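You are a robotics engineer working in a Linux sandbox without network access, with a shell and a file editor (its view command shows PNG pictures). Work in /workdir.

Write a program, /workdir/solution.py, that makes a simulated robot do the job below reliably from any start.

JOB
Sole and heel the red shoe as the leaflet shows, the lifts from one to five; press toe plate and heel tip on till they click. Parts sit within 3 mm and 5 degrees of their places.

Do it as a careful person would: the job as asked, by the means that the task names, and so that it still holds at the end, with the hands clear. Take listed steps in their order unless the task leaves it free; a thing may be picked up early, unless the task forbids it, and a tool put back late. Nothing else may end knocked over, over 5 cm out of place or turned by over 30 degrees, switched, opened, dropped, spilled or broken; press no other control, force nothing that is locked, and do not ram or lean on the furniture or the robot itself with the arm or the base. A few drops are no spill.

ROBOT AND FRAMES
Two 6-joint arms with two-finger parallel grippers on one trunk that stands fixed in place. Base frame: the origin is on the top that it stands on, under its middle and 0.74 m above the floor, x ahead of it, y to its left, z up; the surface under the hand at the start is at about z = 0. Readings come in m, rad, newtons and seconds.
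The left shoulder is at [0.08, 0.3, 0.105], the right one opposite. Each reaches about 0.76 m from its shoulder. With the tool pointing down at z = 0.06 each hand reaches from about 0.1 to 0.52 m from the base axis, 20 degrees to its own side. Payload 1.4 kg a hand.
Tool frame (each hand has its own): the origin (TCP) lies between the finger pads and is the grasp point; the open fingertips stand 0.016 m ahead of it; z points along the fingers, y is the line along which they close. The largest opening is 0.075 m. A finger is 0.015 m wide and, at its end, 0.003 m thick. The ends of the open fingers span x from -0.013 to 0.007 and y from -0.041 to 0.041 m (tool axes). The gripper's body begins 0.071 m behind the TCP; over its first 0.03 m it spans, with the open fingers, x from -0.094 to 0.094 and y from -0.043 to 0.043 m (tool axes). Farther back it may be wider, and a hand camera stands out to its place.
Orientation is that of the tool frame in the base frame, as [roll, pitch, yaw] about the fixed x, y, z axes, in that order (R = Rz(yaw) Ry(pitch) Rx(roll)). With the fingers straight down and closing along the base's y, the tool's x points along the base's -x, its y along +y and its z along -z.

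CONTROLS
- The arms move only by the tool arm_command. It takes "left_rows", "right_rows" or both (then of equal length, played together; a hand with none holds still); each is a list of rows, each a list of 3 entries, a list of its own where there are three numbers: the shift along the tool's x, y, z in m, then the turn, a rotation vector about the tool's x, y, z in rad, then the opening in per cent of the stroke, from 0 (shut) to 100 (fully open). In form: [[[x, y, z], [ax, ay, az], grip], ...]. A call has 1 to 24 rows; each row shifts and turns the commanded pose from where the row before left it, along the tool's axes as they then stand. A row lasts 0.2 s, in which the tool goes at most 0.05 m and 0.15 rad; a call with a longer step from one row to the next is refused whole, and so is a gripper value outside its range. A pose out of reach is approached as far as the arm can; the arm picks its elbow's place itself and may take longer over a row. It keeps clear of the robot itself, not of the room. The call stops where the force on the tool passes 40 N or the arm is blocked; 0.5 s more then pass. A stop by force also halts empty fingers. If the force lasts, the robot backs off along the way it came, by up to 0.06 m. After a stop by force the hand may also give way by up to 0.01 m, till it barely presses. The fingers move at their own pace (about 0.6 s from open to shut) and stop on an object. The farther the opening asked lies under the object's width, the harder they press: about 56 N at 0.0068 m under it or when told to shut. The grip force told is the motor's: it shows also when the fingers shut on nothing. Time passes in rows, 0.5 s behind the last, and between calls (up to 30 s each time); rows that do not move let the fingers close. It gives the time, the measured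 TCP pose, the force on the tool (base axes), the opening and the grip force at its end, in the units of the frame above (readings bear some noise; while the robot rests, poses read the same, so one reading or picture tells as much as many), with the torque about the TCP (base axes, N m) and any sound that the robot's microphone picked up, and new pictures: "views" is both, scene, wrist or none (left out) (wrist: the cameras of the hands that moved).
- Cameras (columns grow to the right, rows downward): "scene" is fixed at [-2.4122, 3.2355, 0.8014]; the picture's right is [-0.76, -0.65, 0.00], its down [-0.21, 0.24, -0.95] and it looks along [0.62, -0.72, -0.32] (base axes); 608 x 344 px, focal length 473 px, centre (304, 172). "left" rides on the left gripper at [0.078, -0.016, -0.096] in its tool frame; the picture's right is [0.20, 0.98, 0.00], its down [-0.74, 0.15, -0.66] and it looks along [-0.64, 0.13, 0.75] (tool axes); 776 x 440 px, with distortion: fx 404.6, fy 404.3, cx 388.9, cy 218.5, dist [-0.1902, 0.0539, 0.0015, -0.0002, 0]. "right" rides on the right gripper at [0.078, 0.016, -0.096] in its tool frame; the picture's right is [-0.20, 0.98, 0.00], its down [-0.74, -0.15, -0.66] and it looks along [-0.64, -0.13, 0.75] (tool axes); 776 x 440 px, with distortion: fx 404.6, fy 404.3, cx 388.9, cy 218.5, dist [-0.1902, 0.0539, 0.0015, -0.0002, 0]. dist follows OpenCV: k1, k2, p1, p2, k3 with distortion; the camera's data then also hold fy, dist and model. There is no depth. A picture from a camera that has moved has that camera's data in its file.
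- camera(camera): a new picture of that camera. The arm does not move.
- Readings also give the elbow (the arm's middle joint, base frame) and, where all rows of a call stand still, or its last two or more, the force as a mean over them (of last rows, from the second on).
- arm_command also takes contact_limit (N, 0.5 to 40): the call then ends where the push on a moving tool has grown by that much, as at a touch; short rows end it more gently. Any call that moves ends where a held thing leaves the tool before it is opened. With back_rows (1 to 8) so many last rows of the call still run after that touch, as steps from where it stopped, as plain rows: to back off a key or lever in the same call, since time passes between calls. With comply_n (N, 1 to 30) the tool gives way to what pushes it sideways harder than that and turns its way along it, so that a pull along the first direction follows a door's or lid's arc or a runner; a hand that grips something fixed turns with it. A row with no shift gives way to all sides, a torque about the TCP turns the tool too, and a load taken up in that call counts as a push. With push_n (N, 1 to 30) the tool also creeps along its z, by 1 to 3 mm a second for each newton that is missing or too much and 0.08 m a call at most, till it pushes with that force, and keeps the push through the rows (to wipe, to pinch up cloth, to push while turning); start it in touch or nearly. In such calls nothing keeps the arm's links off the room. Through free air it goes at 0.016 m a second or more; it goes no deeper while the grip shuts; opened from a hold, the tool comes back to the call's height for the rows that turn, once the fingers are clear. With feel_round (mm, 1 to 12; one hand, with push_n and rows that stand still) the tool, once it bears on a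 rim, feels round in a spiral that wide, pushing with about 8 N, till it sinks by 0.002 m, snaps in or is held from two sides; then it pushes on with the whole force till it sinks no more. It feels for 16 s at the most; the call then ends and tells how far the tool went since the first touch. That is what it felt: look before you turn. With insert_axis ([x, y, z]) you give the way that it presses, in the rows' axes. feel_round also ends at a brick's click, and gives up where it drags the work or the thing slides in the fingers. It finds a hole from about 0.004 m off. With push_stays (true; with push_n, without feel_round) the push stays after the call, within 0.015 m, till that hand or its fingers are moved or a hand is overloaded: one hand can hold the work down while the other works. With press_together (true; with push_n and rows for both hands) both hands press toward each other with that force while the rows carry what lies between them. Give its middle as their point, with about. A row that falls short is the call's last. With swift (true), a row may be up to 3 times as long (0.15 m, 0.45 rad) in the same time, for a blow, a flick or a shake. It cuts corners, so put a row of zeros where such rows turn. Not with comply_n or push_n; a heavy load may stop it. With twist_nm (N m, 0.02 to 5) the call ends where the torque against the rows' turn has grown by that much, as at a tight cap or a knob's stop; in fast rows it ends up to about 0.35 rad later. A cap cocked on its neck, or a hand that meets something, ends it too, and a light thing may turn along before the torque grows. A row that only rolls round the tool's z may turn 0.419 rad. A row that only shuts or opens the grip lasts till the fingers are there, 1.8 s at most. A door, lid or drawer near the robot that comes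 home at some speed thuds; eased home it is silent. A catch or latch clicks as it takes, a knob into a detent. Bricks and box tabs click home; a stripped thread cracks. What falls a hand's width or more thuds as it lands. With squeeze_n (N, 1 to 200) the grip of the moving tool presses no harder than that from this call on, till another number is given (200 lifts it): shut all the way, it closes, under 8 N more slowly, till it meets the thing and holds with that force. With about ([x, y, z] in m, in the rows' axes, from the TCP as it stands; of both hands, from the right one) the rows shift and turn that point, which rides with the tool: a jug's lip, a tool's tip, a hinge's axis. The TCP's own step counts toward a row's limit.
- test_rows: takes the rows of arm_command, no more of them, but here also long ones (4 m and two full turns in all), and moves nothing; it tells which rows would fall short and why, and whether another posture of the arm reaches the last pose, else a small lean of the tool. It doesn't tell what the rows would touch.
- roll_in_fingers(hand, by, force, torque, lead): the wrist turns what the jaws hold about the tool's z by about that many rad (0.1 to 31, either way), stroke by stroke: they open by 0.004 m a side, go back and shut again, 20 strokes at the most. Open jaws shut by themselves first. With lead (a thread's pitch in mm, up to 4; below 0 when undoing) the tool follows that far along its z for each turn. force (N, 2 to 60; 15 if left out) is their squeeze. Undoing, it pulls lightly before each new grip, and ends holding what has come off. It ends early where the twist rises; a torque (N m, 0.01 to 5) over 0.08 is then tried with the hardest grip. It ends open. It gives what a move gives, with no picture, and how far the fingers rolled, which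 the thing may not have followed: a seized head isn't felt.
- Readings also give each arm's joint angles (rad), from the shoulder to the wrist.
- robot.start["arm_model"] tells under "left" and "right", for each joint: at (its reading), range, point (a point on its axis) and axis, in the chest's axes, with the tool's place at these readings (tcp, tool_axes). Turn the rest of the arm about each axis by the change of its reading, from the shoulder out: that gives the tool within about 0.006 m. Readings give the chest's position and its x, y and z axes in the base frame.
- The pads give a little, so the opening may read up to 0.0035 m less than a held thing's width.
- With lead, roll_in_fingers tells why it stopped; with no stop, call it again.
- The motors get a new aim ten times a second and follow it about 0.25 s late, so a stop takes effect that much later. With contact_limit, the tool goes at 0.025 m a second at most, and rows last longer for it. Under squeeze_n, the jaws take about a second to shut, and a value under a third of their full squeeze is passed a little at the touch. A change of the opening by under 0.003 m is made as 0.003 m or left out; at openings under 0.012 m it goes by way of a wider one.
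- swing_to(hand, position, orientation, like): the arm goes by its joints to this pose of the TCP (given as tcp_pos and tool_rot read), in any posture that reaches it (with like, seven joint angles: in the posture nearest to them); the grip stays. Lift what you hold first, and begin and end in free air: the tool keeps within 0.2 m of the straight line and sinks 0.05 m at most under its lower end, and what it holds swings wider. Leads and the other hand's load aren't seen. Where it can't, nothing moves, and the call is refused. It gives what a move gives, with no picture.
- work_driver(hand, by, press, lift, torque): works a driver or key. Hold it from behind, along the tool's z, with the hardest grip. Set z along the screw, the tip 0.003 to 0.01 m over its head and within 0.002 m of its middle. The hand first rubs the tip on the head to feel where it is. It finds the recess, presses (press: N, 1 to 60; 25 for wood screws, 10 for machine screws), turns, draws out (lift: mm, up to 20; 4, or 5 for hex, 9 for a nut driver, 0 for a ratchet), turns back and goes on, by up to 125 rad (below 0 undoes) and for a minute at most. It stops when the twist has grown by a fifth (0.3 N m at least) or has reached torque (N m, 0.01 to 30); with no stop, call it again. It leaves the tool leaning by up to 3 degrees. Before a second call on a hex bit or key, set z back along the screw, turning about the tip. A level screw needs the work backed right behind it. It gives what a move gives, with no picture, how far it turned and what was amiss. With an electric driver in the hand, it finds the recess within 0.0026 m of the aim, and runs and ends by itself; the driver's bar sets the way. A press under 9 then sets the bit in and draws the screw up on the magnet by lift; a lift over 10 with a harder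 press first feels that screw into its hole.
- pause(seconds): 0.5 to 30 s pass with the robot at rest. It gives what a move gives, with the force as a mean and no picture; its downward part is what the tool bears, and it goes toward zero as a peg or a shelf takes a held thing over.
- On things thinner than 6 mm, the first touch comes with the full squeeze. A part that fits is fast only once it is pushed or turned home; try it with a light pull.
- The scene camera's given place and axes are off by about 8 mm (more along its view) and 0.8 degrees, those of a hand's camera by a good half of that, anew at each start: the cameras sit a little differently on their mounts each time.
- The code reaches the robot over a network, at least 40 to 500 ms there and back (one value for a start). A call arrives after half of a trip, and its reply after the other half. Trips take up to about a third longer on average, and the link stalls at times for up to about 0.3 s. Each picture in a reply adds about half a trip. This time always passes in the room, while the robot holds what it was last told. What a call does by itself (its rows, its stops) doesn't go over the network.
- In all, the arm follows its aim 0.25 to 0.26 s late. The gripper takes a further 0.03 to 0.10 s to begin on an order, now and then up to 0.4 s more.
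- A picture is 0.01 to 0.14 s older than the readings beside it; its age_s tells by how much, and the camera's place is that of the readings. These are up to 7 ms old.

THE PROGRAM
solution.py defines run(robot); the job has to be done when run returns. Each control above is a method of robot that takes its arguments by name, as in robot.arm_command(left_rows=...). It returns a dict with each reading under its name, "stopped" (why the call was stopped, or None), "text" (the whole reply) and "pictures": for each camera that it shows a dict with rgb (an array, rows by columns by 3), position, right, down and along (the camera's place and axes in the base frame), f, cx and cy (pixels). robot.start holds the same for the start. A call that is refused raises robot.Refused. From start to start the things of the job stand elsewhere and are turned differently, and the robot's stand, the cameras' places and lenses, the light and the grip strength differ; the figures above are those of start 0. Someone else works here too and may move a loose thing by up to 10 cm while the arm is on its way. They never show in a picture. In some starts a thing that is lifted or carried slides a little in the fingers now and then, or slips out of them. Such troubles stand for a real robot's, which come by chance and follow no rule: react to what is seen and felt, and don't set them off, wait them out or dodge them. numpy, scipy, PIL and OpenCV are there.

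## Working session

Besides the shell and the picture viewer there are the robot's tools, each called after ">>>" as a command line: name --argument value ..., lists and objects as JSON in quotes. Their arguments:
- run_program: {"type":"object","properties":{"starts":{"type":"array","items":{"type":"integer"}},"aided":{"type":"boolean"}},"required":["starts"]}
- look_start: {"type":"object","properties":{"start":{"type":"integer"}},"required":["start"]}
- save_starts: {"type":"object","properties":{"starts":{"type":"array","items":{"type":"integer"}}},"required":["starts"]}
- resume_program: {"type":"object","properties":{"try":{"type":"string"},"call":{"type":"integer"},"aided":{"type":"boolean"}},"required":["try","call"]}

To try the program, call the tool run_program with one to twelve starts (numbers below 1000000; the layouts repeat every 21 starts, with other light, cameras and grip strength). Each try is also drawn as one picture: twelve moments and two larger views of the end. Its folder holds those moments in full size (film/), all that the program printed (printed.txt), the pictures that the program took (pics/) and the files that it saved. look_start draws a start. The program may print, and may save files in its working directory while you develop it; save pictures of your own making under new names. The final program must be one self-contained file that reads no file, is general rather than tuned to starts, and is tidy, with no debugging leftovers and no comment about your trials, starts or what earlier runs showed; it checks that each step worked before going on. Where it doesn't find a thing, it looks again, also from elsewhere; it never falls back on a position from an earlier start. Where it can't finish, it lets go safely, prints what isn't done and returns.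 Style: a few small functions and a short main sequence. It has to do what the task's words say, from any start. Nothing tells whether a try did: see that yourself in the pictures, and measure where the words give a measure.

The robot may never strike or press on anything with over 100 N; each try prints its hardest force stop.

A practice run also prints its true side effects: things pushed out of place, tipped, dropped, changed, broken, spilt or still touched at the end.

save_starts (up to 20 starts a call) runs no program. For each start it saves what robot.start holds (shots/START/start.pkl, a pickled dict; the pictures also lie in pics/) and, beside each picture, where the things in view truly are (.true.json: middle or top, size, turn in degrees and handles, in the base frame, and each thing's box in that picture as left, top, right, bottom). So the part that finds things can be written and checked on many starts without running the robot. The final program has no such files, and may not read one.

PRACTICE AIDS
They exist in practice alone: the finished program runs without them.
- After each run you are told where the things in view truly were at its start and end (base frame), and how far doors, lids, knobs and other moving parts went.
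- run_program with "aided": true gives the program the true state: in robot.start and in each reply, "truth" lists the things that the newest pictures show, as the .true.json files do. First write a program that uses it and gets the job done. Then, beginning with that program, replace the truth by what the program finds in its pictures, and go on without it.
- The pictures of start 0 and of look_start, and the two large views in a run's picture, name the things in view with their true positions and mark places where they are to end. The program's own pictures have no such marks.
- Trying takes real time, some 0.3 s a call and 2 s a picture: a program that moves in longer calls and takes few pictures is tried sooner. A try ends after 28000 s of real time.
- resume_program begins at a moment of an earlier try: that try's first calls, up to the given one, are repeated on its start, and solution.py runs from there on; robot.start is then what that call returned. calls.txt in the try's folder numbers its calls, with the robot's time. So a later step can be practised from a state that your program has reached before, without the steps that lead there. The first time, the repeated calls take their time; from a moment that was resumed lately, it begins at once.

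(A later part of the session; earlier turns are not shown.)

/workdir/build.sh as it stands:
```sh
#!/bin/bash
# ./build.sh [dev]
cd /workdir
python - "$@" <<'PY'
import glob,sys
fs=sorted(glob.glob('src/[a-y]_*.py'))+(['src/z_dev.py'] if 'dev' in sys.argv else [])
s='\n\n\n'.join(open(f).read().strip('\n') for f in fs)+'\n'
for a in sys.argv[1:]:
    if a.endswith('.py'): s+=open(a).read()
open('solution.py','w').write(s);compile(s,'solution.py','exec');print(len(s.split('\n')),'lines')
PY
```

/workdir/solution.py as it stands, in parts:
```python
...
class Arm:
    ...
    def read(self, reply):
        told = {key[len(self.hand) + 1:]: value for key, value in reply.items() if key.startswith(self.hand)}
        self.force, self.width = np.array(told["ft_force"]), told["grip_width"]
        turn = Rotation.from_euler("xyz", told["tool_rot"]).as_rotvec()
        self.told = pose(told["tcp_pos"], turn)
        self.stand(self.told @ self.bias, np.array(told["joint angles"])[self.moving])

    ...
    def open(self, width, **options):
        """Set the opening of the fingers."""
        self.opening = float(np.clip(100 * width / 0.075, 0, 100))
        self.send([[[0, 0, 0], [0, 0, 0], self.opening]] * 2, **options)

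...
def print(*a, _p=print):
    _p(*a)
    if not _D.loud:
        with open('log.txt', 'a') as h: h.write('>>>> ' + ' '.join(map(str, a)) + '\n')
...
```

```bash
cd /workdir && cut -c1-175 runs/087_start148/log.txt | head -70
```

```text
[0 0s] insert heel tip
[2 817s]     check 0.08/0.9 False [-0.1 -0.1 -0.1 -0.1  0.1 -0.8]
[2 817s]     check 0.89/1.0 True [  0.3  -5.5 -18.2   6.8   2.1   3.4]
[2 817s]   held 0.49/1.0 moved [  0.3  -5.5 -18.2   6.8   2.1   3.4] w 0.051
[2 817s]   look l shoe:0.67/0.6/0.5 loc [ 0.3  0.5 -0.1] F [-0.9  0.1  0.4]  seat [ 1.5 -7.8  4.8  6.3  2.2  3.5] T[ 1.6 -7.4  2.7] yaw 3 tilt 11
[3 820s]    !! stopped in row 1 (left hand): the held thing left the tool; the commanded p []
>>>> The heel tip slipped from the fingers.
[3 820s] recover
[3 820s] set_down left
[3 820s] choose_berth left
[5 820s]   berth [200. 100.   0.   0.  -0. 160.]
[8 829s] fit_part heel tip
[8 829s] advance heel tip
[8 829s] seek heel tip
[10 832s]   look l  loc [0. 0. 0.] F [ 0.7 -1.  -1.1] 
[12 840s]   look l shoe:0.75/0.5/0.4 loc [-0.3 -0.2  0.2] F [ 0.  -3.2  1.4] 
[14 850s]   look l  loc [0. 0. 0.] F [ 0.6 -0.7  0.9] 
[17 862s]   look r  loc [0. 0. 0.] F [-2.9 -4.1 -2.6] 
[19 868s]   look r  loc [0. 0. 0.] F [-1.  -3.9 -2.8] 
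[22 883s]   look l shoe:0.79/0.6/0.6 loc [ 0.  -0.2 -0.1] F [-0.6 -0.2  2. ] 
[24 893s]   look l shoe:0.65/0.4/1.5 loc [-0.1  0.3 -0. ] F [-2.1  2.5 -4.7] 
[24 893s] confirm heel tip
[26 899s]   look l shoe:0.62/0.4/1.3 heelt:0.78/0.6/1.0 loc [ 0.3  0.5 -0.1] F [-2.9  0.8 -2.5] 
[26 899s]    confirm -> <<run_path>.Arm object at 0x7ff39ac2aa50>
[27 899s]   look l shoe:0.62/0.4/1.3 heelt:0.76/0.6/1.0 loc [ 0.2  0.5 -0.1] F [-2.9  0.8 -2.5] 
[27 899s] confirm heel tip 
[29 911s]   look l shoe:0.55/0.5/1.1 heelt:0.78/0.6/1.0 loc [0.1 0.2 0.2] F [-2.9  0.5 -1.7] 
[29 911s]    confirm -> <<run_path>.Arm object at 0x7ff39ac2aa50>
[29 911s]   FOUND heel tip 1 [334.9 197.3 156.   10.9 -10.3 -85.6] truth [0.334, 0.195, 0.16] 11
[29 911s] choose_grip heel tip
[30 911s]   grip left tilt 15 [ 0.1 -0.   0.   0.   0.  90. ] (np.float64(0.0668245), True) at [334.9 197.3 156.   10.9 -10.3 -85.6]
[30 911s] pick left heel tip  
[33 916s]   look l shoe:0.53/0.3/0.5 heelt:0.75/0.6/1.0 loc [-0.3  0.  -0.2] F [ 2.2 -0.6  1.7] 
[35 918s]   look l shoe:0.51/0.2/0.8 heelt:0.86/0.8/1.0 loc [ 0.1 -0.2  0.2] F [ 2.5 -1.2  2.5] 
[38 921s]   look l shoe:0.52/0.2/0.9 heelt:0.87/0.8/1.0 loc [-0.4 -0.3 -0. ] F [-0.2 -0.5  2. ] 
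[40 923s]   look l shoe:0.56/0.3/1.0 heelt:0.93/0.9/1.0 loc [-0.2 -0.3 -0.1] F [0.1 0.2 0.1] 
[43 926s]   look l shoe:0.59/0.5/0.6 loc [-0.  -0.1 -0.2] F [-2.4  1.  -3.4]  seat [ 1.7 -4.1 21.5 11.4 -0.7  2.9] T[ 2.6 -5.4 21.7] yaw 3 tilt 12
[43 926s] insert heel tip
[45 928s]   look l shoe:0.57/0.5/0.6 loc [ 0.2  0.1 -0.2] F [-4.1  1.7 -3.8]  seat [ 0.1 -0.2 21.4  0.1  0.   0.3] T[ 0.6 -0.4 22.7] yaw 1 tilt 0
[47 930s]   look l shoe:0.60/0.5/0.7 loc [0.2 0.2 0. ] F [ 2.4 -1.2  3.7]  seat [-0.8 -1.7 10.4 -0.4  0.2  0.2] T[-0.4 -2.4 10.7] yaw 1 tilt 0
[49 932s]   held 0.84/0.8 moved [ 0.1 -0.2  0.2 -0.1  0.1  0.3] w 0.0534
[49 932s]   look l shoe:0.58/0.5/0.8 loc [ 0.   0.1 -0. ] F [-2.8  1.4 -1.8]  seat [-0.4 -1.6 10.  -0.5  0.3  0.1] T[-0.4 -2.4 10.7] yaw 0 tilt 0
[49 932s] thread heel tip
[51 933s]   look l shoe:0.58/0.5/0.7 loc [0.2 0.1 0.1] F [ 1.6 -0.5  1.7]  seat [-0.8 -0.2  6.8 -0.2  0.1  0.2] T[-0.4 -0.4  7.7] yaw 0 tilt 0
[53 935s]   look l shoe:0.61/0.5/0.8 loc [0.2 0.2 0.1] F [ 2.6 -0.8  1.3]  seat [-0.5 -0.7  5.7 -0.2 -0.1  0.1] T[-0.4 -1.4  6.7] yaw 0 tilt 0
[55 936s]   look l shoe:0.59/0.5/0.8 loc [0.1 0.3 0. ] F [ 0.1 -0.1 -0.9]  seat [-0.3 -0.2  5.7 -0.1 -0.1 -0.1] T[-0.4 -0.4  6.7] yaw 0 tilt 0
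[57 938s]   look l shoe:0.62/0.5/0.8 loc [-0.1  0.6  0. ] F [ 2.6 -1.   6.7]  seat [-0.2  0.   0.9 -0.1 -0.  -0.1] T[ 0.6 -0.4  1.7] yaw 0 tilt 0
[59 943s]    !! None ['heard: snap']
[60 945s]    thread -> True
[60 945s] let_go left
[63 948s]    advance -> True
[63 948s] inspect toe plate
[64 948s]     check 0.00/0.0 False [ 0.  0.  0. -0.  0. -0.]
[64 948s]   inspected toe plate 0 [-0.  0.  0.  0.  0. -0.] 
[66 952s]   look l shoe:0.77/0.7/1.4 loc [ 0.2 -0.4 -0.3] F [-3.4  1.8 -3.8] 
[66 952s] inspect toe plate
[67 952s]     check 0.76/1.0 False [-0.5  0.3 -0.  -0.1  0.   0. ]
[67 952s]   inspected toe plate 0.760735657450541 [-0.5  0.3 -0.  -0.1  0.   0. ] [ 0.2 -0.4  0.2] yaw 0 tilt 0
[67 952s] inspect heel tip
[68 952s]     check 0.76/0.5 False [-0.2 -0.6 -0.2  0.1  0.  -0.1]
[68 952s]   inspected heel tip 0.7632107020338027 [-0.2 -0.6 -0.2  0.1  0.  -0.1] [ 0.6 -0.4  0.7] yaw 0 tilt 0
>>>> RESULT False [ 0.6 -0.4  0.7] yaw 0 tilt 0
>>>> cpu 62
```

```bash
cd /workdir && ./build.sh && cp solution.py solution_v4.py && rm -rf old_src14 && cp -r src old_src14 && sed -n 1,50p solution.py && grep -n "#" solution.py | cut -c1-140 && grep -n "open(\|truth\|pickle\|imwrite\|print" solution.py | grep -v "\.open(\|def open" ; python - <<'E'
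import ast,re
s=open('/workdir/solution.py').read();t=ast.parse(s)
names=[n.name for n in ast.walk(t) if isinstance(n,(ast.FunctionDef,ast.ClassDef))]
for n in t.body:
    if isinstance(n,ast.Assign): names+=[x.id for tg in n.targets for x in ast.walk(tg) if isinstance(x,ast.Name)]
    if isinstance(n,(ast.Import,ast.ImportFrom)): names+=[a.asname or a.name for a in n.names]
print('unused:',[n for n in set(names) if len(re.findall(r'\b'+n+r'\b',s))<2])
print('longest',max(map(len,s.split('\n'))))
E
```

```text
1807 lines
"""Sole and heel the red shoe.

The hand cameras fit edge models of the shoe, the parts and the fingers. All sightings together calibrate the
arms as the work goes on. The left hand sets every part; the right hand brings it those that it cannot reach.
"""
from collections import Counter, namedtuple
from contextlib import suppress
from copy import copy
from functools import lru_cache
from itertools import combinations, product
from types import SimpleNamespace

import cv2
import numpy as np
from scipy.linalg import block_diag
from scipy.spatial import ConvexHull
from scipy.spatial.transform import Rotation

MM, DEG = 1e-3, np.pi / 180
inv, norm = np.linalg.inv, np.linalg.norm


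class Failed(Exception):
    """A step that could not be done."""


class Missed(Failed):
    """A step went wrong in a way that another try can make good."""


# ---------------------------------------------------------------- poses

def pose(shift=(0, 0, 0), turn=(0, 0, 0)):
    """A 4 x 4 pose from a shift and a rotation vector."""
    T = np.eye(4)
    T[:3, :3] = cv2.Rodrigues(np.array(turn, float))[0]
    T[:3, 3] = shift
    return T


def exp(v):
    return pose(v[:3], v[3:])


def log(T):
    R = T[:3, :3]
    sine = np.array([R[2, 1] - R[1, 2], R[0, 2] - R[2, 0], R[1, 0] - R[0, 1]]) / 2
    angle = np.arctan2(norm(sine), (R.trace() - 1) / 2)
    return np.r_[T[:3, 3], angle * unit(sine) if angle < 3 else Rotation.from_matrix(R).as_rotvec()]

31:# ---------------------------------------------------------------- poses
94:# ---------------------------------------------------------------- shapes
141:# The shoe's frame: the origin is the foot of the rear heel pin, x points to the toe, z up.
376:# ---------------------------------------------------------------- pictures
640:# ---------------------------------------------------------------- arms
819:# ---------------------------------------------------------------- the world
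1099:# ---------------------------------------------------------------- ways through free air
1176:# ---------------------------------------------------------------- getting ready
1217:# ---------------------------------------------------------------- finding and taking parts
1572:# ---------------------------------------------------------------- setting parts
1779:            print(trouble)
1802:        print(f"Stopped: {trouble}. Not done: {', '.join(part.name for part in world.loose)}.")
unused: ['run']
longest 128
```

>>> run_program --starts '[161,162,163,164,165,166,167,168,169,170,171,172]'

```text
start 161: the program ran to its end; ended at 1154 s after 731 calls; force stops 0; side effects: none; picture: runs/088_start161/film.png
truly, at the start (base frame, m): cork filler middle [0.303, 0.314, 0.022], turned -69.0 degrees; leather sole middle [0.385, 0.402, 0.04], turned -69.0 degrees; heel lift middle [0.368, -0.198, 0.023], turned -101.0 degrees; heel lift middle [0.302, -0.092, 0.023], turned -101.0 degrees; heel lift middle [0.469, -0.125, 0.023], turned -101.0 degrees; heel lift middle [0.385, -0.11, 0.023], turned -101.0 degrees; rubber heel tip middle [0.451, -0.217, 0.023], turned -101.0 degrees; parts board middle [0.33, 0.381, 0.027], turned -69.0 degrees; parts board middle [0.376, -0.157, 0.01], turned -101.0 degrees; leaflet middle [0.614, 0.186, 0.133], turned -88.0 degrees
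truly, at the end (base frame, m): leather sole middle [0.339, 0.115, 0.139], turned -90.0 degrees; heel lift middle [0.341, 0.2, 0.127], turned -90.0 degrees; heel lift middle [0.341, 0.199, 0.133], turned -90.0 degrees; heel lift middle [0.341, 0.199, 0.139], turned -90.0 degrees; heel lift middle [0.341, 0.198, 0.145], turned -90.0 degrees; heel lift middle [0.341, 0.197, 0.151], turned -90.0 degrees; toe plate middle [0.336, 0.014, 0.16], turned -90.0 degrees; rubber heel tip middle [0.341, 0.196, 0.158], turned -90.0 degrees; parts board middle [0.33, 0.381, 0.027], turned -69.0 degrees; parts board middle [0.376, -0.157, 0.01], turned -101.0 degrees; leaflet middle [0.614, 0.186, 0.133], turned -88.0 degrees
The sole slipped from the fingers.
The toe plate is not where it was.

start 162: the program ran to its end; ended at 989 s after 661 calls; force stops 0; side effects: none; picture: runs/088_start162/film.png
truly, at the start (base frame, m): cork filler middle [0.251, 0.295, 0.022], turned -83.0 degrees; leather sole middle [0.351, 0.362, 0.04], turned -83.0 degrees; heel lift middle [0.347, -0.151, 0.023], turned -101.0 degrees; heel lift middle [0.28, -0.045, 0.023], turned -101.0 degrees; heel lift middle [0.447, -0.077, 0.023], turned -101.0 degrees; heel lift middle [0.263, -0.137, 0.023], turned -101.0 degrees; heel lift middle [0.363, -0.063, 0.023], turned -101.0 degrees; rubber heel tip middle [0.43, -0.169, 0.023], turned -101.0 degrees; parts board middle [0.293, 0.355, 0.027], turned -83.0 degrees; leaflet middle [0.564, 0.243, 0.133], turned -83.0 degrees; parts board middle [0.354, -0.11, 0.01], turned -101.0 degrees
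truly, at the end (base frame, m): leather sole middle [0.339, 0.115, 0.139], turned -90.0 degrees; heel lift middle [0.341, 0.2, 0.127], turned -90.0 degrees; heel lift middle [0.341, 0.199, 0.133], turned -90.0 degrees; heel lift middle [0.341, 0.199, 0.139], turned -90.0 degrees; heel lift middle [0.341, 0.197, 0.145], turned -90.0 degrees; heel lift middle [0.341, 0.197, 0.151], turned -90.0 degrees; toe plate middle [0.336, 0.014, 0.16], turned -90.0 degrees; rubber heel tip middle [0.341, 0.196, 0.158], turned -90.0 degrees; parts board middle [0.293, 0.355, 0.027], turned -83.0 degrees; parts board middle [0.354, -0.11, 0.01], turned -101.0 degrees; leaflet middle [0.564, 0.243, 0.133], turned -83.0 degrees
The lift 5 is not where it was.

start 163: the program ran to its end; ended at 835 s after 703 calls; force stops 0; side effects: none; picture: runs/088_start163/film.png
truly, at the start (base frame, m): shank middle [0.309, 0.46, 0.039], turned -79.0 degrees; cork filler middle [0.331, 0.356, 0.022], turned -79.0 degrees; leather sole middle [0.426, 0.43, 0.04], turned -79.0 degrees; heel lift middle [0.25, -0.163, 0.023], turned -110.0 degrees; heel lift middle [0.201, -0.048, 0.023], turned -110.0 degrees; heel lift middle [0.361, -0.106, 0.023], turned -110.0 degrees; heel lift middle [0.17, -0.136, 0.023], turned -110.0 degrees; toe plate middle [0.342, 0.297, 0.022], turned -79.0 degrees; rubber heel tip middle [0.329, -0.194, 0.023], turned -110.0 degrees; parts board middle [0.368, 0.418, 0.027], turned -79.0 degrees; leaflet middle [0.625, 0.188, 0.133], turned -89.0 degrees; parts board middle [0.264, -0.123, 0.01], turned -110.0 degrees
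truly, at the end (base frame, m): leather sole middle [0.339, 0.115, 0.139], turned -90.0 degrees; heel lift middle [0.341, 0.199, 0.127], turned -90.0 degrees; heel lift middle [0.341, 0.199, 0.133], turned -90.0 degrees; heel lift middle [0.341, 0.198, 0.139], turned -90.0 degrees; heel lift middle [0.341, 0.197, 0.145], turned -90.0 degrees; heel lift middle [0.341, 0.197, 0.151], turned -90.0 degrees; toe plate middle [0.336, 0.014, 0.16], turned -90.0 degrees; rubber heel tip middle [0.341, 0.196, 0.158], turned -89.0 degrees; parts board middle [0.368, 0.418, 0.027], turned -79.0 degrees; parts board middle [0.264, -0.123, 0.01], turned -110.0 degrees
The heel tip slipped from the fingers.
The heel tip is not where it was.

start 164: the program ran to its end; ended at 948 s after 685 calls; force stops 0; side effects: none; picture: runs/088_start164/film.png
truly, at the start (base frame, m): shank middle [0.293, 0.446, 0.039], turned -112.0 degrees; leather sole middle [0.374, 0.357, 0.04], turned -112.0 degrees; heel lift middle [0.226, -0.103, 0.023], turned -84.0 degrees; heel lift middle [0.395, -0.086, 0.023], turned -84.0 degrees; heel lift middle [0.31, -0.096, 0.023], turned -84.0 degrees; rubber heel tip middle [0.404, -0.18, 0.023], turned -84.0 degrees; parts board middle [0.32, 0.379, 0.027], turned -112.0 degrees; parts board middle [0.315, -0.144, 0.01], turned -84.0 degrees; leaflet middle [0.606, 0.208, 0.133], turned -88.0 degrees
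truly, at the end (base frame, m): leather sole middle [0.339, 0.115, 0.139], turned -90.0 degrees; heel lift middle [0.341, 0.2, 0.127], turned -90.0 degrees; heel lift middle [0.341, 0.199, 0.133], turned -90.0 degrees; heel lift middle [0.341, 0.198, 0.139], turned -90.0 degrees; heel lift middle [0.341, 0.198, 0.145], turned -90.0 degrees; heel lift middle [0.341, 0.197, 0.151], turned -90.0 degrees; toe plate middle [0.336, 0.014, 0.16], turned -90.0 degrees; rubber heel tip middle [0.341, 0.196, 0.158], turned -90.0 degrees; parts board middle [0.32, 0.379, 0.027], turned -112.0 degrees; parts board middle [0.315, -0.144, 0.01], turned -84.0 degrees; leaflet middle [0.606, 0.208, 0.133], turned -88.0 degrees

start 165: the program ran to its end; ended at 880 s after 666 calls; force stops 0; side effects: none; picture: runs/088_start165/film.png
truly, at the start (base frame, m): shank middle [0.301, 0.426, 0.039], turned -95.0 degrees; leather sole middle [0.405, 0.365, 0.04], turned -95.0 degrees; heel lift middle [0.448, -0.169, 0.023], turned -104.0 degrees; heel lift middle [0.387, -0.059, 0.023], turned -104.0 degrees; heel lift middle [0.552, -0.101, 0.023], turned -104.0 degrees; heel lift middle [0.365, -0.15, 0.023], turned -104.0 degrees; heel lift middle [0.469, -0.082, 0.023], turned -104.0 degrees; rubber heel tip middle [0.529, -0.192, 0.023], turned -104.0 degrees; parts board middle [0.346, 0.37, 0.027], turned -95.0 degrees; leaflet middle [0.597, 0.234, 0.133], turned -88.0 degrees; parts board middle [0.458, -0.128, 0.01], turned -104.0 degrees
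truly, at the end (base frame, m): leather sole middle [0.339, 0.115, 0.139], turned -90.0 degrees; heel lift middle [0.341, 0.2, 0.127], turned -90.0 degrees; heel lift middle [0.341, 0.199, 0.133], turned -90.0 degrees; heel lift middle [0.341, 0.198, 0.139], turned -90.0 degrees; heel lift middle [0.341, 0.197, 0.145], turned -89.0 degrees; heel lift middle [0.341, 0.197, 0.151], turned -90.0 degrees; toe plate middle [0.336, 0.014, 0.16], turned -90.0 degrees; rubber heel tip middle [0.341, 0.196, 0.158], turned -90.0 degrees; parts board middle [0.346, 0.37, 0.027], turned -95.0 degrees; parts board middle [0.458, -0.128, 0.01], turned -104.0 degrees; leaflet middle [0.597, 0.234, 0.133], turned -88.0 degrees

start 166: the program ran to its end; ended at 958 s after 695 calls; force stops 0; side effects: none; picture: runs/088_start166/film.png
truly, at the start (base frame, m): leather sole middle [0.358, 0.371, 0.04], turned -100.0 degrees; heel lift middle [0.336, -0.175, 0.023], turned -85.0 degrees; heel lift middle [0.413, -0.077, 0.023], turned -85.0 degrees; rubber heel tip middle [0.42, -0.171, 0.023], turned -85.0 degrees; parts board middle [0.3, 0.381, 0.027], turned -100.0 degrees; leaflet middle [0.581, 0.234, 0.133], turned -84.0 degrees; parts board middle [0.332, -0.133, 0.01], turned -85.0 degrees
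truly, at the end (base frame, m): leather sole middle [0.339, 0.115, 0.139], turned -90.0 degrees; heel lift middle [0.341, 0.199, 0.127], turned -90.0 degrees; heel lift middle [0.341, 0.199, 0.133], turned -90.0 degrees; heel lift middle [0.341, 0.198, 0.139], turned -90.0 degrees; heel lift middle [0.341, 0.198, 0.145], turned -90.0 degrees; heel lift middle [0.341, 0.197, 0.151], turned -90.0 degrees; toe plate middle [0.336, 0.014, 0.16], turned -90.0 degrees; rubber heel tip middle [0.341, 0.196, 0.158], turned -90.0 degrees; parts board middle [0.3, 0.381, 0.027], turned -100.0 degrees; parts board middle [0.332, -0.133, 0.01], turned -85.0 degrees; leaflet middle [0.581, 0.234, 0.133], turned -84.0 degrees

start 167: the program ran to its end; ended at 1039 s after 763 calls; force stops 0; side effects: none; picture: runs/088_start167/film.png
truly, at the start (base frame, m): leather sole middle [0.372, 0.345, 0.04], turned -92.0 degrees; parts board middle [0.313, 0.348, 0.027], turned -92.0 degrees; leaflet middle [0.598, 0.223, 0.133], turned -83.0 degrees; parts board middle [0.249, -0.103, 0.01], turned -75.0 degrees
truly, at the end (base frame, m): leather sole middle [0.339, 0.115, 0.139], turned -90.0 degrees; heel lift middle [0.341, 0.199, 0.127], turned -90.0 degrees; heel lift middle [0.341, 0.199, 0.133], turned -90.0 degrees; heel lift middle [0.341, 0.198, 0.139], turned -90.0 degrees; heel lift middle [0.341, 0.198, 0.145], turned -90.0 degrees; heel lift middle [0.341, 0.197, 0.151], turned -90.0 degrees; toe plate middle [0.336, 0.014, 0.16], turned -90.0 degrees; rubber heel tip middle [0.341, 0.196, 0.158], turned -90.0 degrees; parts board middle [0.313, 0.348, 0.027], turned -92.0 degrees; parts board middle [0.249, -0.103, 0.01],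 turned -75.0 degrees; leaflet middle [0.598, 0.223, 0.133], turned -83.0 degrees
The toe plate slipped from the fingers.
The heel tip slipped from the fingers.

start 168: the program ran to its end; ended at 1009 s after 629 calls; force stops 0; side effects: none; picture: runs/088_start168/film.png
truly, at the start (base frame, m): leather sole middle [0.345, 0.419, 0.04], turned -74.0 degrees; heel lift middle [0.423, -0.196, 0.023], turned -99.0 degrees; heel lift middle [0.52, -0.119, 0.023], turned -99.0 degrees; heel lift middle [0.436, -0.107, 0.023], turned -99.0 degrees; rubber heel tip middle [0.506, -0.212, 0.023], turned -99.0 degrees; leaflet middle [0.577, 0.304, 0.133], turned -87.0 degrees; parts board middle [0.289, 0.402, 0.027], turned -74.0 degrees; parts board middle [0.429, -0.155, 0.01], turned -99.0 degrees
truly, at the end (base frame, m): leather sole middle [0.339, 0.115, 0.139], turned -90.0 degrees; heel lift middle [0.341, 0.199, 0.127], turned -90.0 degrees; heel lift middle [0.341, 0.199, 0.133], turned -90.0 degrees; heel lift middle [0.341, 0.198, 0.139], turned -90.0 degrees; heel lift middle [0.341, 0.197, 0.145], turned -90.0 degrees; heel lift middle [0.341, 0.197, 0.151], turned -90.0 degrees; toe plate middle [0.336, 0.014, 0.16], turned -90.0 degrees; rubber heel tip middle [0.341, 0.196, 0.158], turned -90.0 degrees; parts board middle [0.289, 0.402, 0.027], turned -74.0 degrees; parts board middle [0.429, -0.155, 0.01], turned -99.0 degrees; leaflet middle [0.577, 0.304, 0.133], turned -87.0 degrees

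start 169: the program ran to its end; ended at 854 s after 668 calls; force stops 0; side effects: none; picture: runs/088_start169/film.png
truly, at the start (base frame, m): cork filler middle [0.309, 0.328, 0.022], turned -76.0 degrees; leather sole middle [0.401, 0.406, 0.04], turned -76.0 degrees; heel lift middle [0.386, -0.195, 0.023], turned -113.0 degrees; heel lift middle [0.343, -0.077, 0.023], turned -113.0 degrees; heel lift middle [0.499, -0.145, 0.023], turned -113.0 degrees; heel lift middle [0.307, -0.163, 0.023], turned -113.0 degrees; heel lift middle [0.421, -0.112, 0.023], turned -113.0 degrees; toe plate middle [0.323, 0.269, 0.022], turned -76.0 degrees; rubber heel tip middle [0.463, -0.231, 0.023], turned -113.0 degrees; parts board middle [0.344, 0.392, 0.027], turned -76.0 degrees; parts board middle [0.402, -0.157, 0.01], turned -113.0 degrees; leaflet middle [0.61, 0.215, 0.133], turned -93.0 degrees
truly, at the end (base frame, m): leather sole middle [0.339, 0.115, 0.139], turned -90.0 degrees; heel lift middle [0.341, 0.2, 0.127], turned -91.0 degrees; heel lift middle [0.341, 0.198, 0.133], turned -90.0 degrees; heel lift middle [0.341, 0.198, 0.139], turned -90.0 degrees; heel lift middle [0.341, 0.198, 0.145], turned -90.0 degrees; heel lift middle [0.341, 0.197, 0.151], turned -90.0 degrees; toe plate middle [0.336, 0.014, 0.16], turned -90.0 degrees; rubber heel tip middle [0.341, 0.196, 0.158], turned -90.0 degrees; parts board middle [0.344, 0.392, 0.027], turned -76.0 degrees; parts board middle [0.402, -0.157, 0.01], turned -113.0 degrees; leaflet middle [0.61, 0.215, 0.133], turned -93.0 degrees

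start 170: the program ran to its end; ended at 935 s after 731 calls; force stops 0; side effects: none; picture: runs/088_start170/film.png
truly, at the start (base frame, m): leather sole middle [0.393, 0.405, 0.04], turned -102.0 degrees; heel lift middle [0.44, -0.192, 0.023], turned -98.0 degrees; heel lift middle [0.368, -0.09, 0.023], turned -98.0 degrees; heel lift middle [0.536, -0.113, 0.023], turned -98.0 degrees; heel lift middle [0.355, -0.183, 0.023], turned -98.0 degrees; heel lift middle [0.452, -0.103, 0.023], turned -98.0 degrees; rubber heel tip middle [0.524, -0.206, 0.023], turned -98.0 degrees; parts board middle [0.335, 0.418, 0.027], turned -102.0 degrees; parts board middle [0.445, -0.151, 0.01], turned -98.0 degrees; leaflet middle [0.612, 0.226, 0.133], turned -89.0 degrees
truly, at the end (base frame, m): leather sole middle [0.339, 0.115, 0.139], turned -90.0 degrees; heel lift middle [0.341, 0.199, 0.127], turned -90.0 degrees; heel lift middle [0.341, 0.198, 0.133], turned -90.0 degrees; heel lift middle [0.341, 0.199, 0.139], turned -90.0 degrees; heel lift middle [0.341, 0.198, 0.145], turned -90.0 degrees; heel lift middle [0.341, 0.197, 0.151], turned -90.0 degrees; toe plate middle [0.336, 0.014, 0.16], turned -90.0 degrees; rubber heel tip middle [0.341, 0.196, 0.158], turned -90.0 degrees; parts board middle [0.335, 0.418, 0.027], turned -102.0 degrees; parts board middle [0.445, -0.151, 0.01], turned -98.0 degrees; leaflet middle [0.612, 0.226, 0.133], turned -89.0 degrees
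The heel tip is not where it was.

start 171: the program ran to its end; ended at 881 s after 674 calls; force stops 0; side effects: none; picture: runs/088_start171/film.png
truly, at the start (base frame, m): shank middle [0.293, 0.459, 0.039], turned -111.0 degrees; cork filler middle [0.256, 0.359, 0.022], turned -111.0 degrees; leather sole middle [0.376, 0.371, 0.04], turned -111.0 degrees; heel lift middle [0.319, -0.195, 0.023], turned -122.0 degrees; heel lift middle [0.294, -0.072, 0.023], turned -122.0 degrees; heel lift middle [0.439, -0.162, 0.023], turned -122.0 degrees; heel lift middle [0.366, -0.119, 0.023], turned -122.0 degrees; rubber heel tip middle [0.389, -0.242, 0.023], turned -122.0 degrees; parts board middle [0.321, 0.392, 0.027], turned -111.0 degrees; leaflet middle [0.599, 0.28, 0.133], turned -89.0 degrees; parts board middle [0.341, -0.159, 0.01], turned -122.0 degrees
truly, at the end (base frame, m): leather sole middle [0.339, 0.115, 0.139], turned -90.0 degrees; heel lift middle [0.341, 0.2, 0.127], turned -90.0 degrees; heel lift middle [0.341, 0.199, 0.133], turned -90.0 degrees; heel lift middle [0.341, 0.198, 0.139], turned -90.0 degrees; heel lift middle [0.341, 0.198, 0.145], turned -90.0 degrees; heel lift middle [0.341, 0.197, 0.151], turned -90.0 degrees; toe plate middle [0.336, 0.014, 0.16], turned -90.0 degrees; rubber heel tip middle [0.341, 0.196, 0.158], turned -90.0 degrees; parts board middle [0.321, 0.392, 0.027], turned -111.0 degrees; parts board middle [0.34, -0.159, 0.01], turned -122.0 degrees; leaflet middle [0.599, 0.28, 0.133], turned -89.0 degrees

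start 172: the program ran to its end; ended at 964 s after 737 calls; force stops 0; side effects: none; picture: runs/088_start172/film.png
truly, at the start (base frame, m): leather sole middle [0.37, 0.385, 0.04], turned -99.0 degrees; heel lift middle [0.362, -0.167, 0.023], turned -91.0 degrees; heel lift middle [0.449, -0.078, 0.023], turned -91.0 degrees; heel lift middle [0.364, -0.077, 0.023], turned -91.0 degrees; rubber heel tip middle [0.446, -0.171, 0.023], turned -91.0 degrees; parts board middle [0.311, 0.394, 0.027], turned -99.0 degrees; parts board middle [0.362, -0.125, 0.01], turned -91.0 degrees; leaflet middle [0.621, 0.104, 0.133], turned -92.0 degrees
truly, at the end (base frame, m): leather sole middle [0.339, 0.115, 0.139], turned -90.0 degrees; heel lift middle [0.341, 0.199, 0.127], turned -90.0 degrees; heel lift middle [0.341, 0.198, 0.133], turned -90.0 degrees; heel lift middle [0.341, 0.198, 0.139], turned -90.0 degrees; heel lift middle [0.341, 0.197, 0.145], turned -90.0 degrees; heel lift middle [0.341, 0.197, 0.151], turned -90.0 degrees; toe plate middle [0.336, 0.014, 0.16], turned -90.0 degrees; rubber heel tip middle [0.341, 0.196, 0.158], turned -90.0 degrees; parts board middle [0.311, 0.394, 0.027], turned -99.0 degrees; parts board middle [0.362, -0.125, 0.01], turned -91.0 degrees
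The toe plate slipped from the fingers.
```

```bash
cd /workdir; cat verify2.py; head -c 600 runs/088_start163/calls.txt; echo; for d in runs/088_start*; do echo "${d#runs/} snaps $(grep -ac snap $d/calls.txt) thuds $(grep -ac thud $d/calls.txt) pics $(ls $d/pics/*.png | wc -l)"; done
```

```text
# python verify.py out.png RUN...: close-ups of shank+cork (before the sole), toe plate (last seen) and heel (end)
import sys,glob,json,cv2,numpy as np
def load(run):
    P=[]
    for f in sorted(glob.glob(f'runs/{run}/pics/*_left.json'),key=lambda f:int(f.split('/')[-1].split('_')[0])):
        j=json.load(open(f));j=j.get('camera',j) if isinstance(j.get('camera'),dict) else j
        R=np.array([j['right'],j['down'],j['along']]).T;c=np.array(j['position'])
        Rt=np.array([[.2,.98,0],[-.74,.15,-.66],[-.64,.13,.75]]).T
        tcp=c-R@Rt.T@np.array([.078,-.016,-.096])
        P.append((f[:-5]+'.png',R,c,tcp))
    return P
def uv(p,X):
    x=p[1].T@(X-p[2]);return np.array([388,220])+400*x[:2]/x[2],x[2]
def crop(p,text,centre=None,w=776):
    im=cv2.imread(p[0]);h=int(w*440/776)
    if centre is not None:
        x=int(np.clip(centre[0]-w/2,0,776-w));y=int(np.clip(centre[1]-h/2,0,440-h));im=im[y:y+h,x:x+w]
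    im=cv2.resize(im,(388,220),interpolation=cv2.INTER_AREA)
    cv2.putText(im,text+' '+p[0].split('/')[-1][:-9],(4,14),0,.45,(0,255,255),1,cv2.LINE_AA);return im
rows=[]
for run in sys.argv[2:]:
    P=load(run);last=P[-1];end=[p for p in P[:-1] if np.linalg.norm(p[3][:2]-(.315,.197))<.045 and .15<p[3][2]<.23][-1];P=P[:[p[0] for p in P].index(end[0])+1];heel=end[3]
    def near(p,X,r): return np.linalg.norm((p[3]-X)[:2])<r and p[3][2]>.125
    toeX=heel+np.array([-.005,-.185,0]);corkX=heel+np.array([-.003,-.146,0]);shankX=heel+np.array([0,-.05,0])
    t=[i for i,p in enumerate(P) if near(p,toeX,.022)][-1]
    c=[i for i,p in enumerate(P[:t]) if near(p,corkX,.02) and p[3][2]<.215][-1]
    s0=[i for i,p in enumerate(P[:c]) if near(p,shankX,.025) and p[3][2]<.19]
    s=s0[-1]
    rows.append(np.hstack([crop(P[s],run[4:]+' shank',(388,150),520),crop(P[c],'cork',(388,150),520),crop(end,'heel',(388,150),420),crop(last,'last',(388,150),640)]))
cv2.imwrite(sys.argv[1],np.vstack(rows))
1 2.7 s arm_command
2 2.7 s camera
3 5.3 s arm_command
4 5.3 s camera
5 7.6 s arm_command
6 7.6 s camera
7 9.4 s arm_command
8 9.5 s camera
9 11.5 s arm_command
10 11.6 s camera
11 14.1 s arm_command
12 14.1 s camera
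13 17.6 s arm_command
14 17.7 s camera
15 20.6 s arm_command
16 20.6 s camera
17 24.6 s arm_command
18 24.6 s camera
19 28.1 s arm_command
20 32.0 s arm_command
21 32.1 s camera
22 34.2 s arm_command
23 34.3 s camera
24 37.9 s arm_command
25 37.9 s camera
26 41.8 s arm_command
27 43.2 s arm_command
28 43.4 s camera
29 45.2 s arm_command
30 45.2 s camera
31 48.7 s arm_command
32 48
088_start161 snaps 0 thuds 0 pics 281
088_start162 snaps 0 thuds 0 pics 244
088_start163 snaps 0 thuds 0 pics 261
088_start164 snaps 0 thuds 0 pics 256
088_start165 snaps 0 thuds 0 pics 255
088_start166 snaps 0 thuds 0 pics 262
088_start167 snaps 0 thuds 0 pics 282
088_start168 snaps 0 thuds 0 pics 239
088_start169 snaps 0 thuds 0 pics 258
088_start170 snaps 0 thuds 0 pics 280
088_start171 snaps 0 thuds 0 pics 261
088_start172 snaps 0 thuds 0 pics 274
```

```bash
cd /workdir && python verify2.py tmp/v1.png 088_start16{1,2,3,4,5,6} && python verify2.py tmp/v2.png 088_start16{7,8,9} 088_start17{0,1,2}
```

```text
(no output)
```

View /workdir/tmp/v1.png

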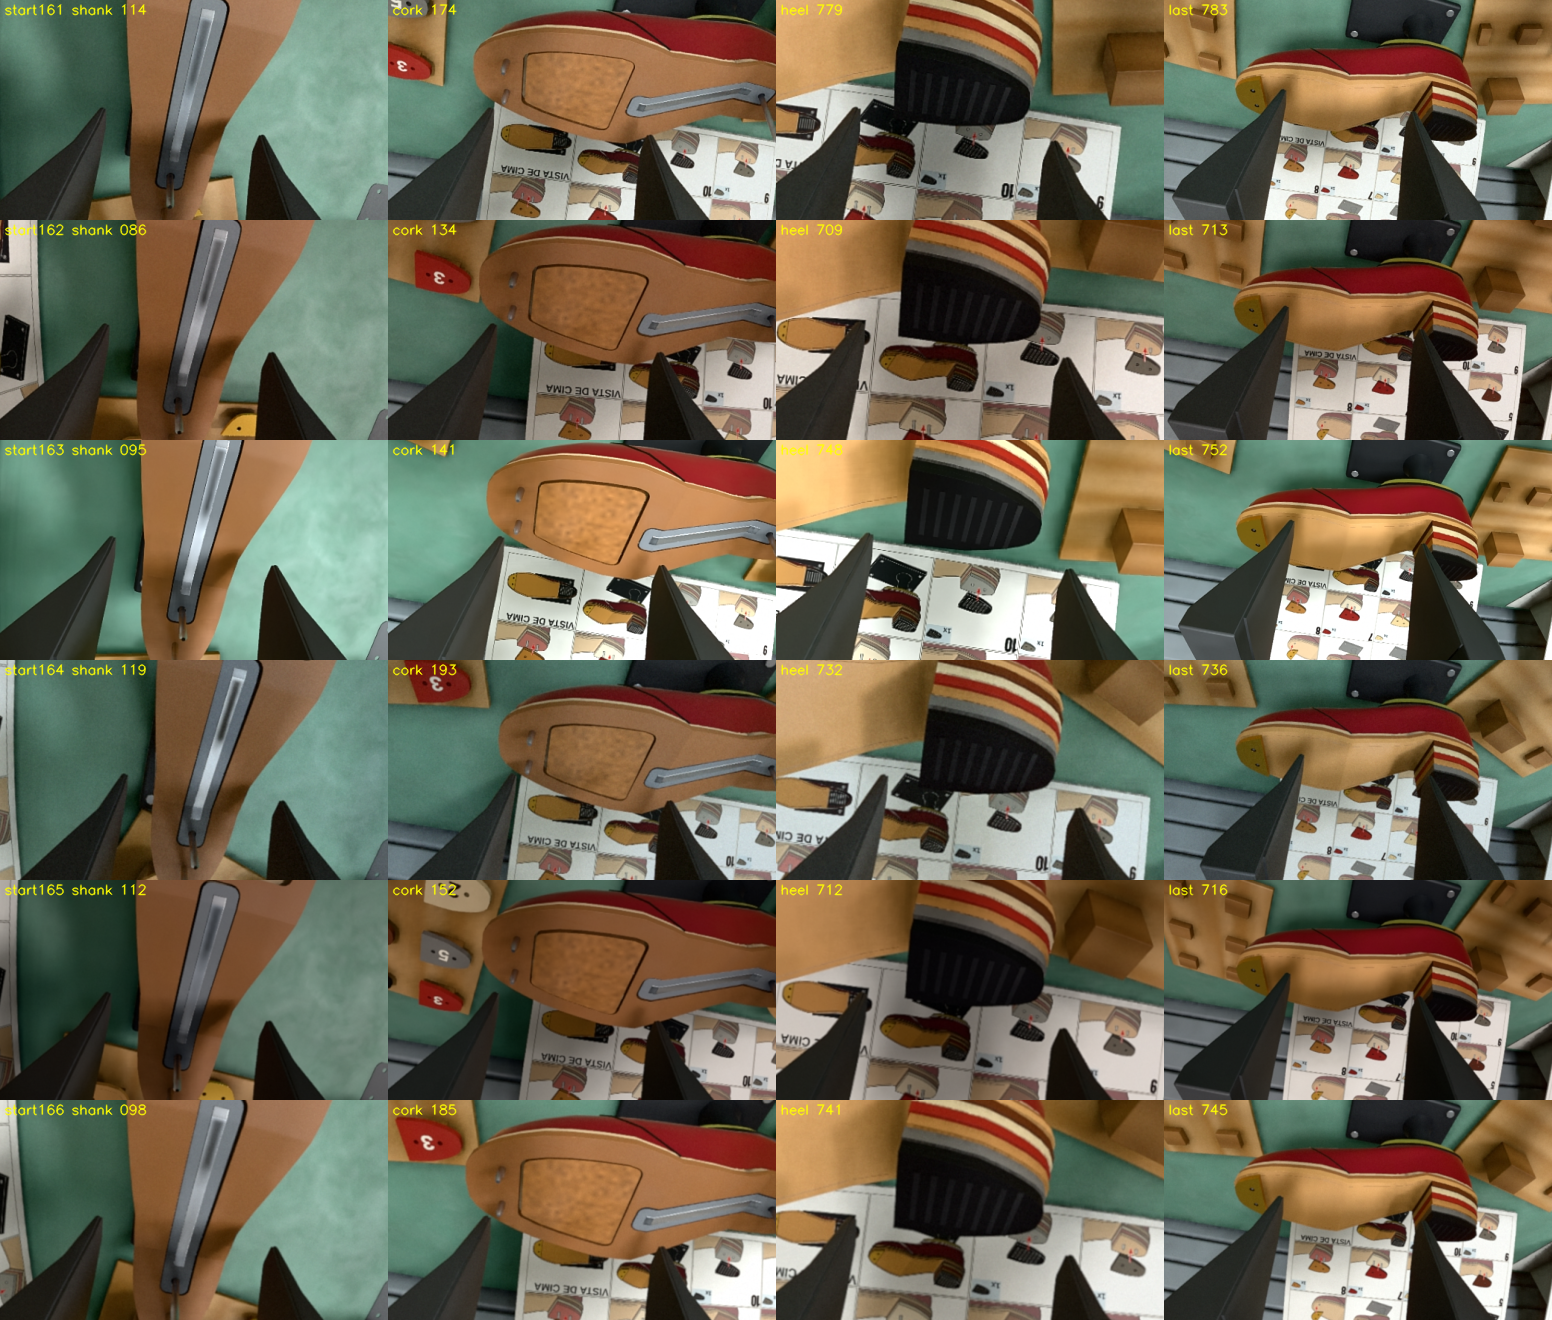

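View /workdir/tmp/v2.png

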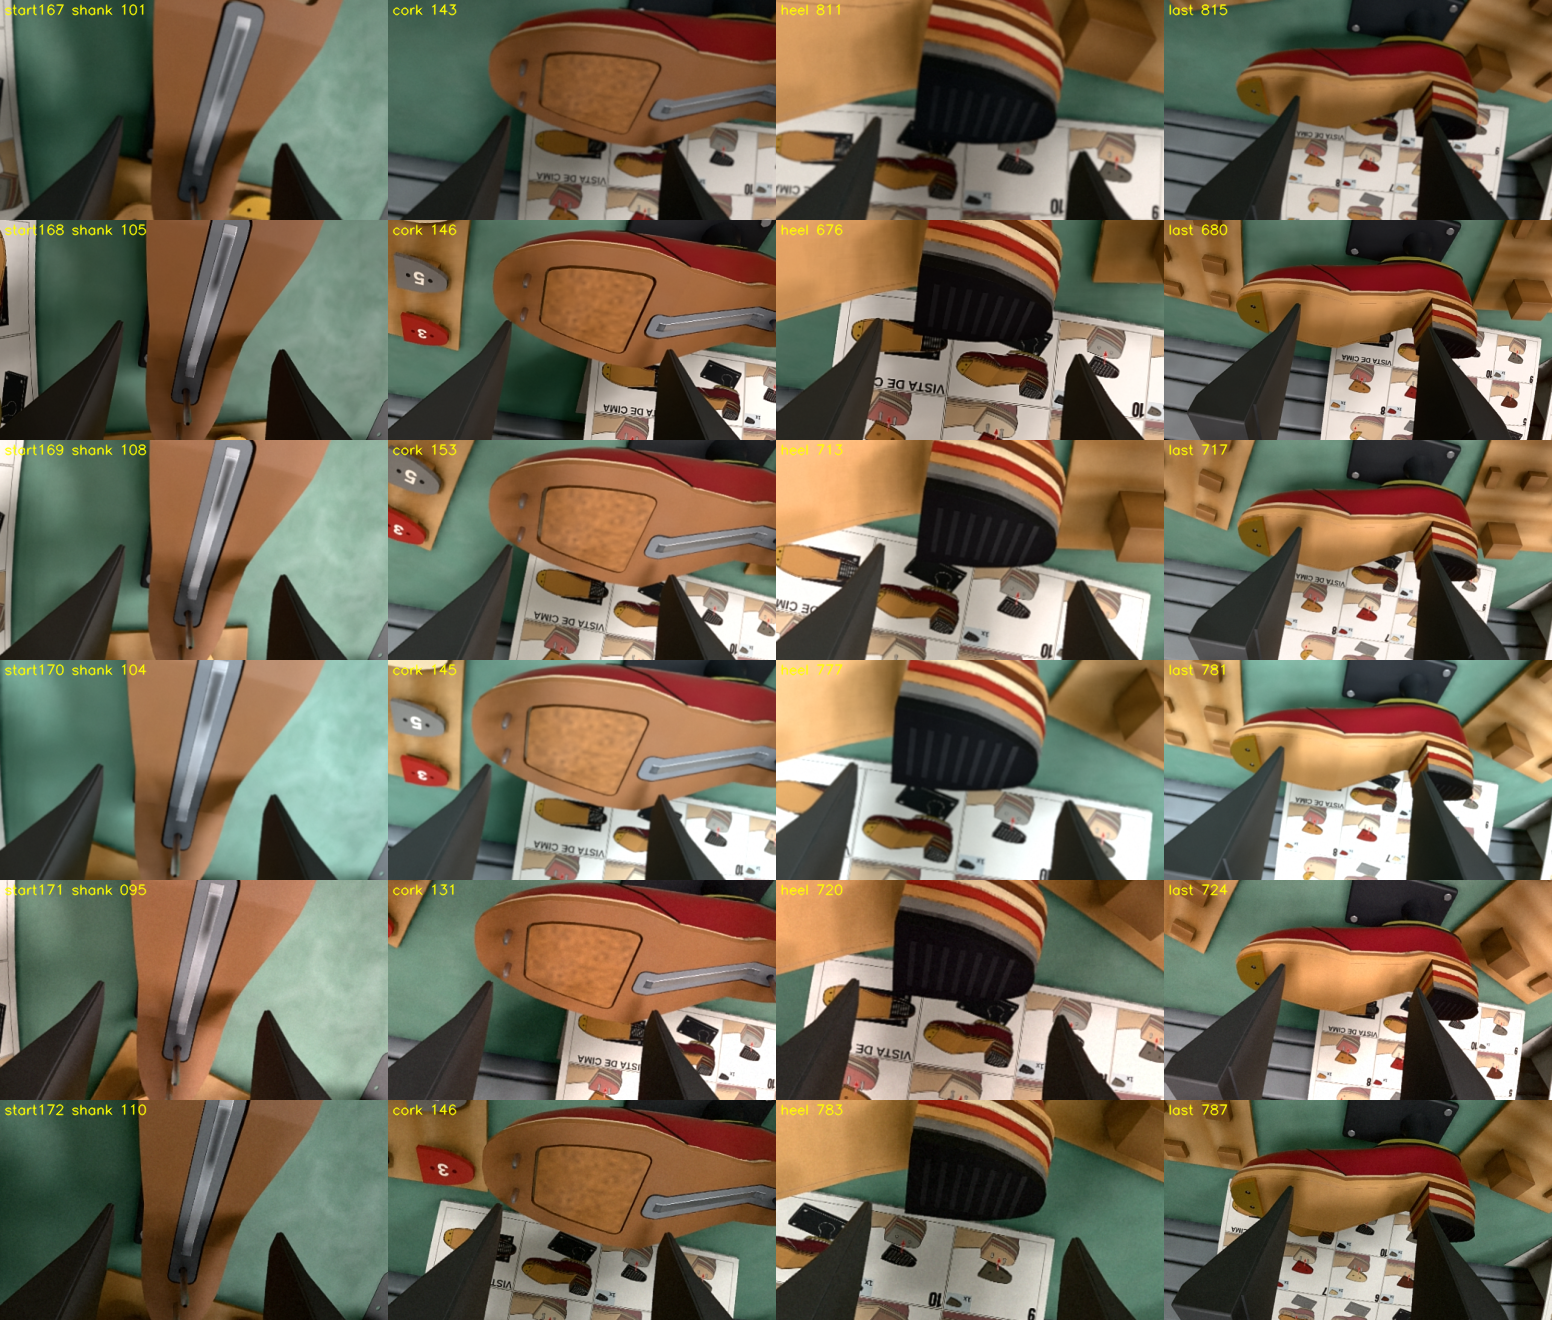

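```bash
cd /workdir && cmp solution.py solution_v4.py
```

```text
(no output)
```

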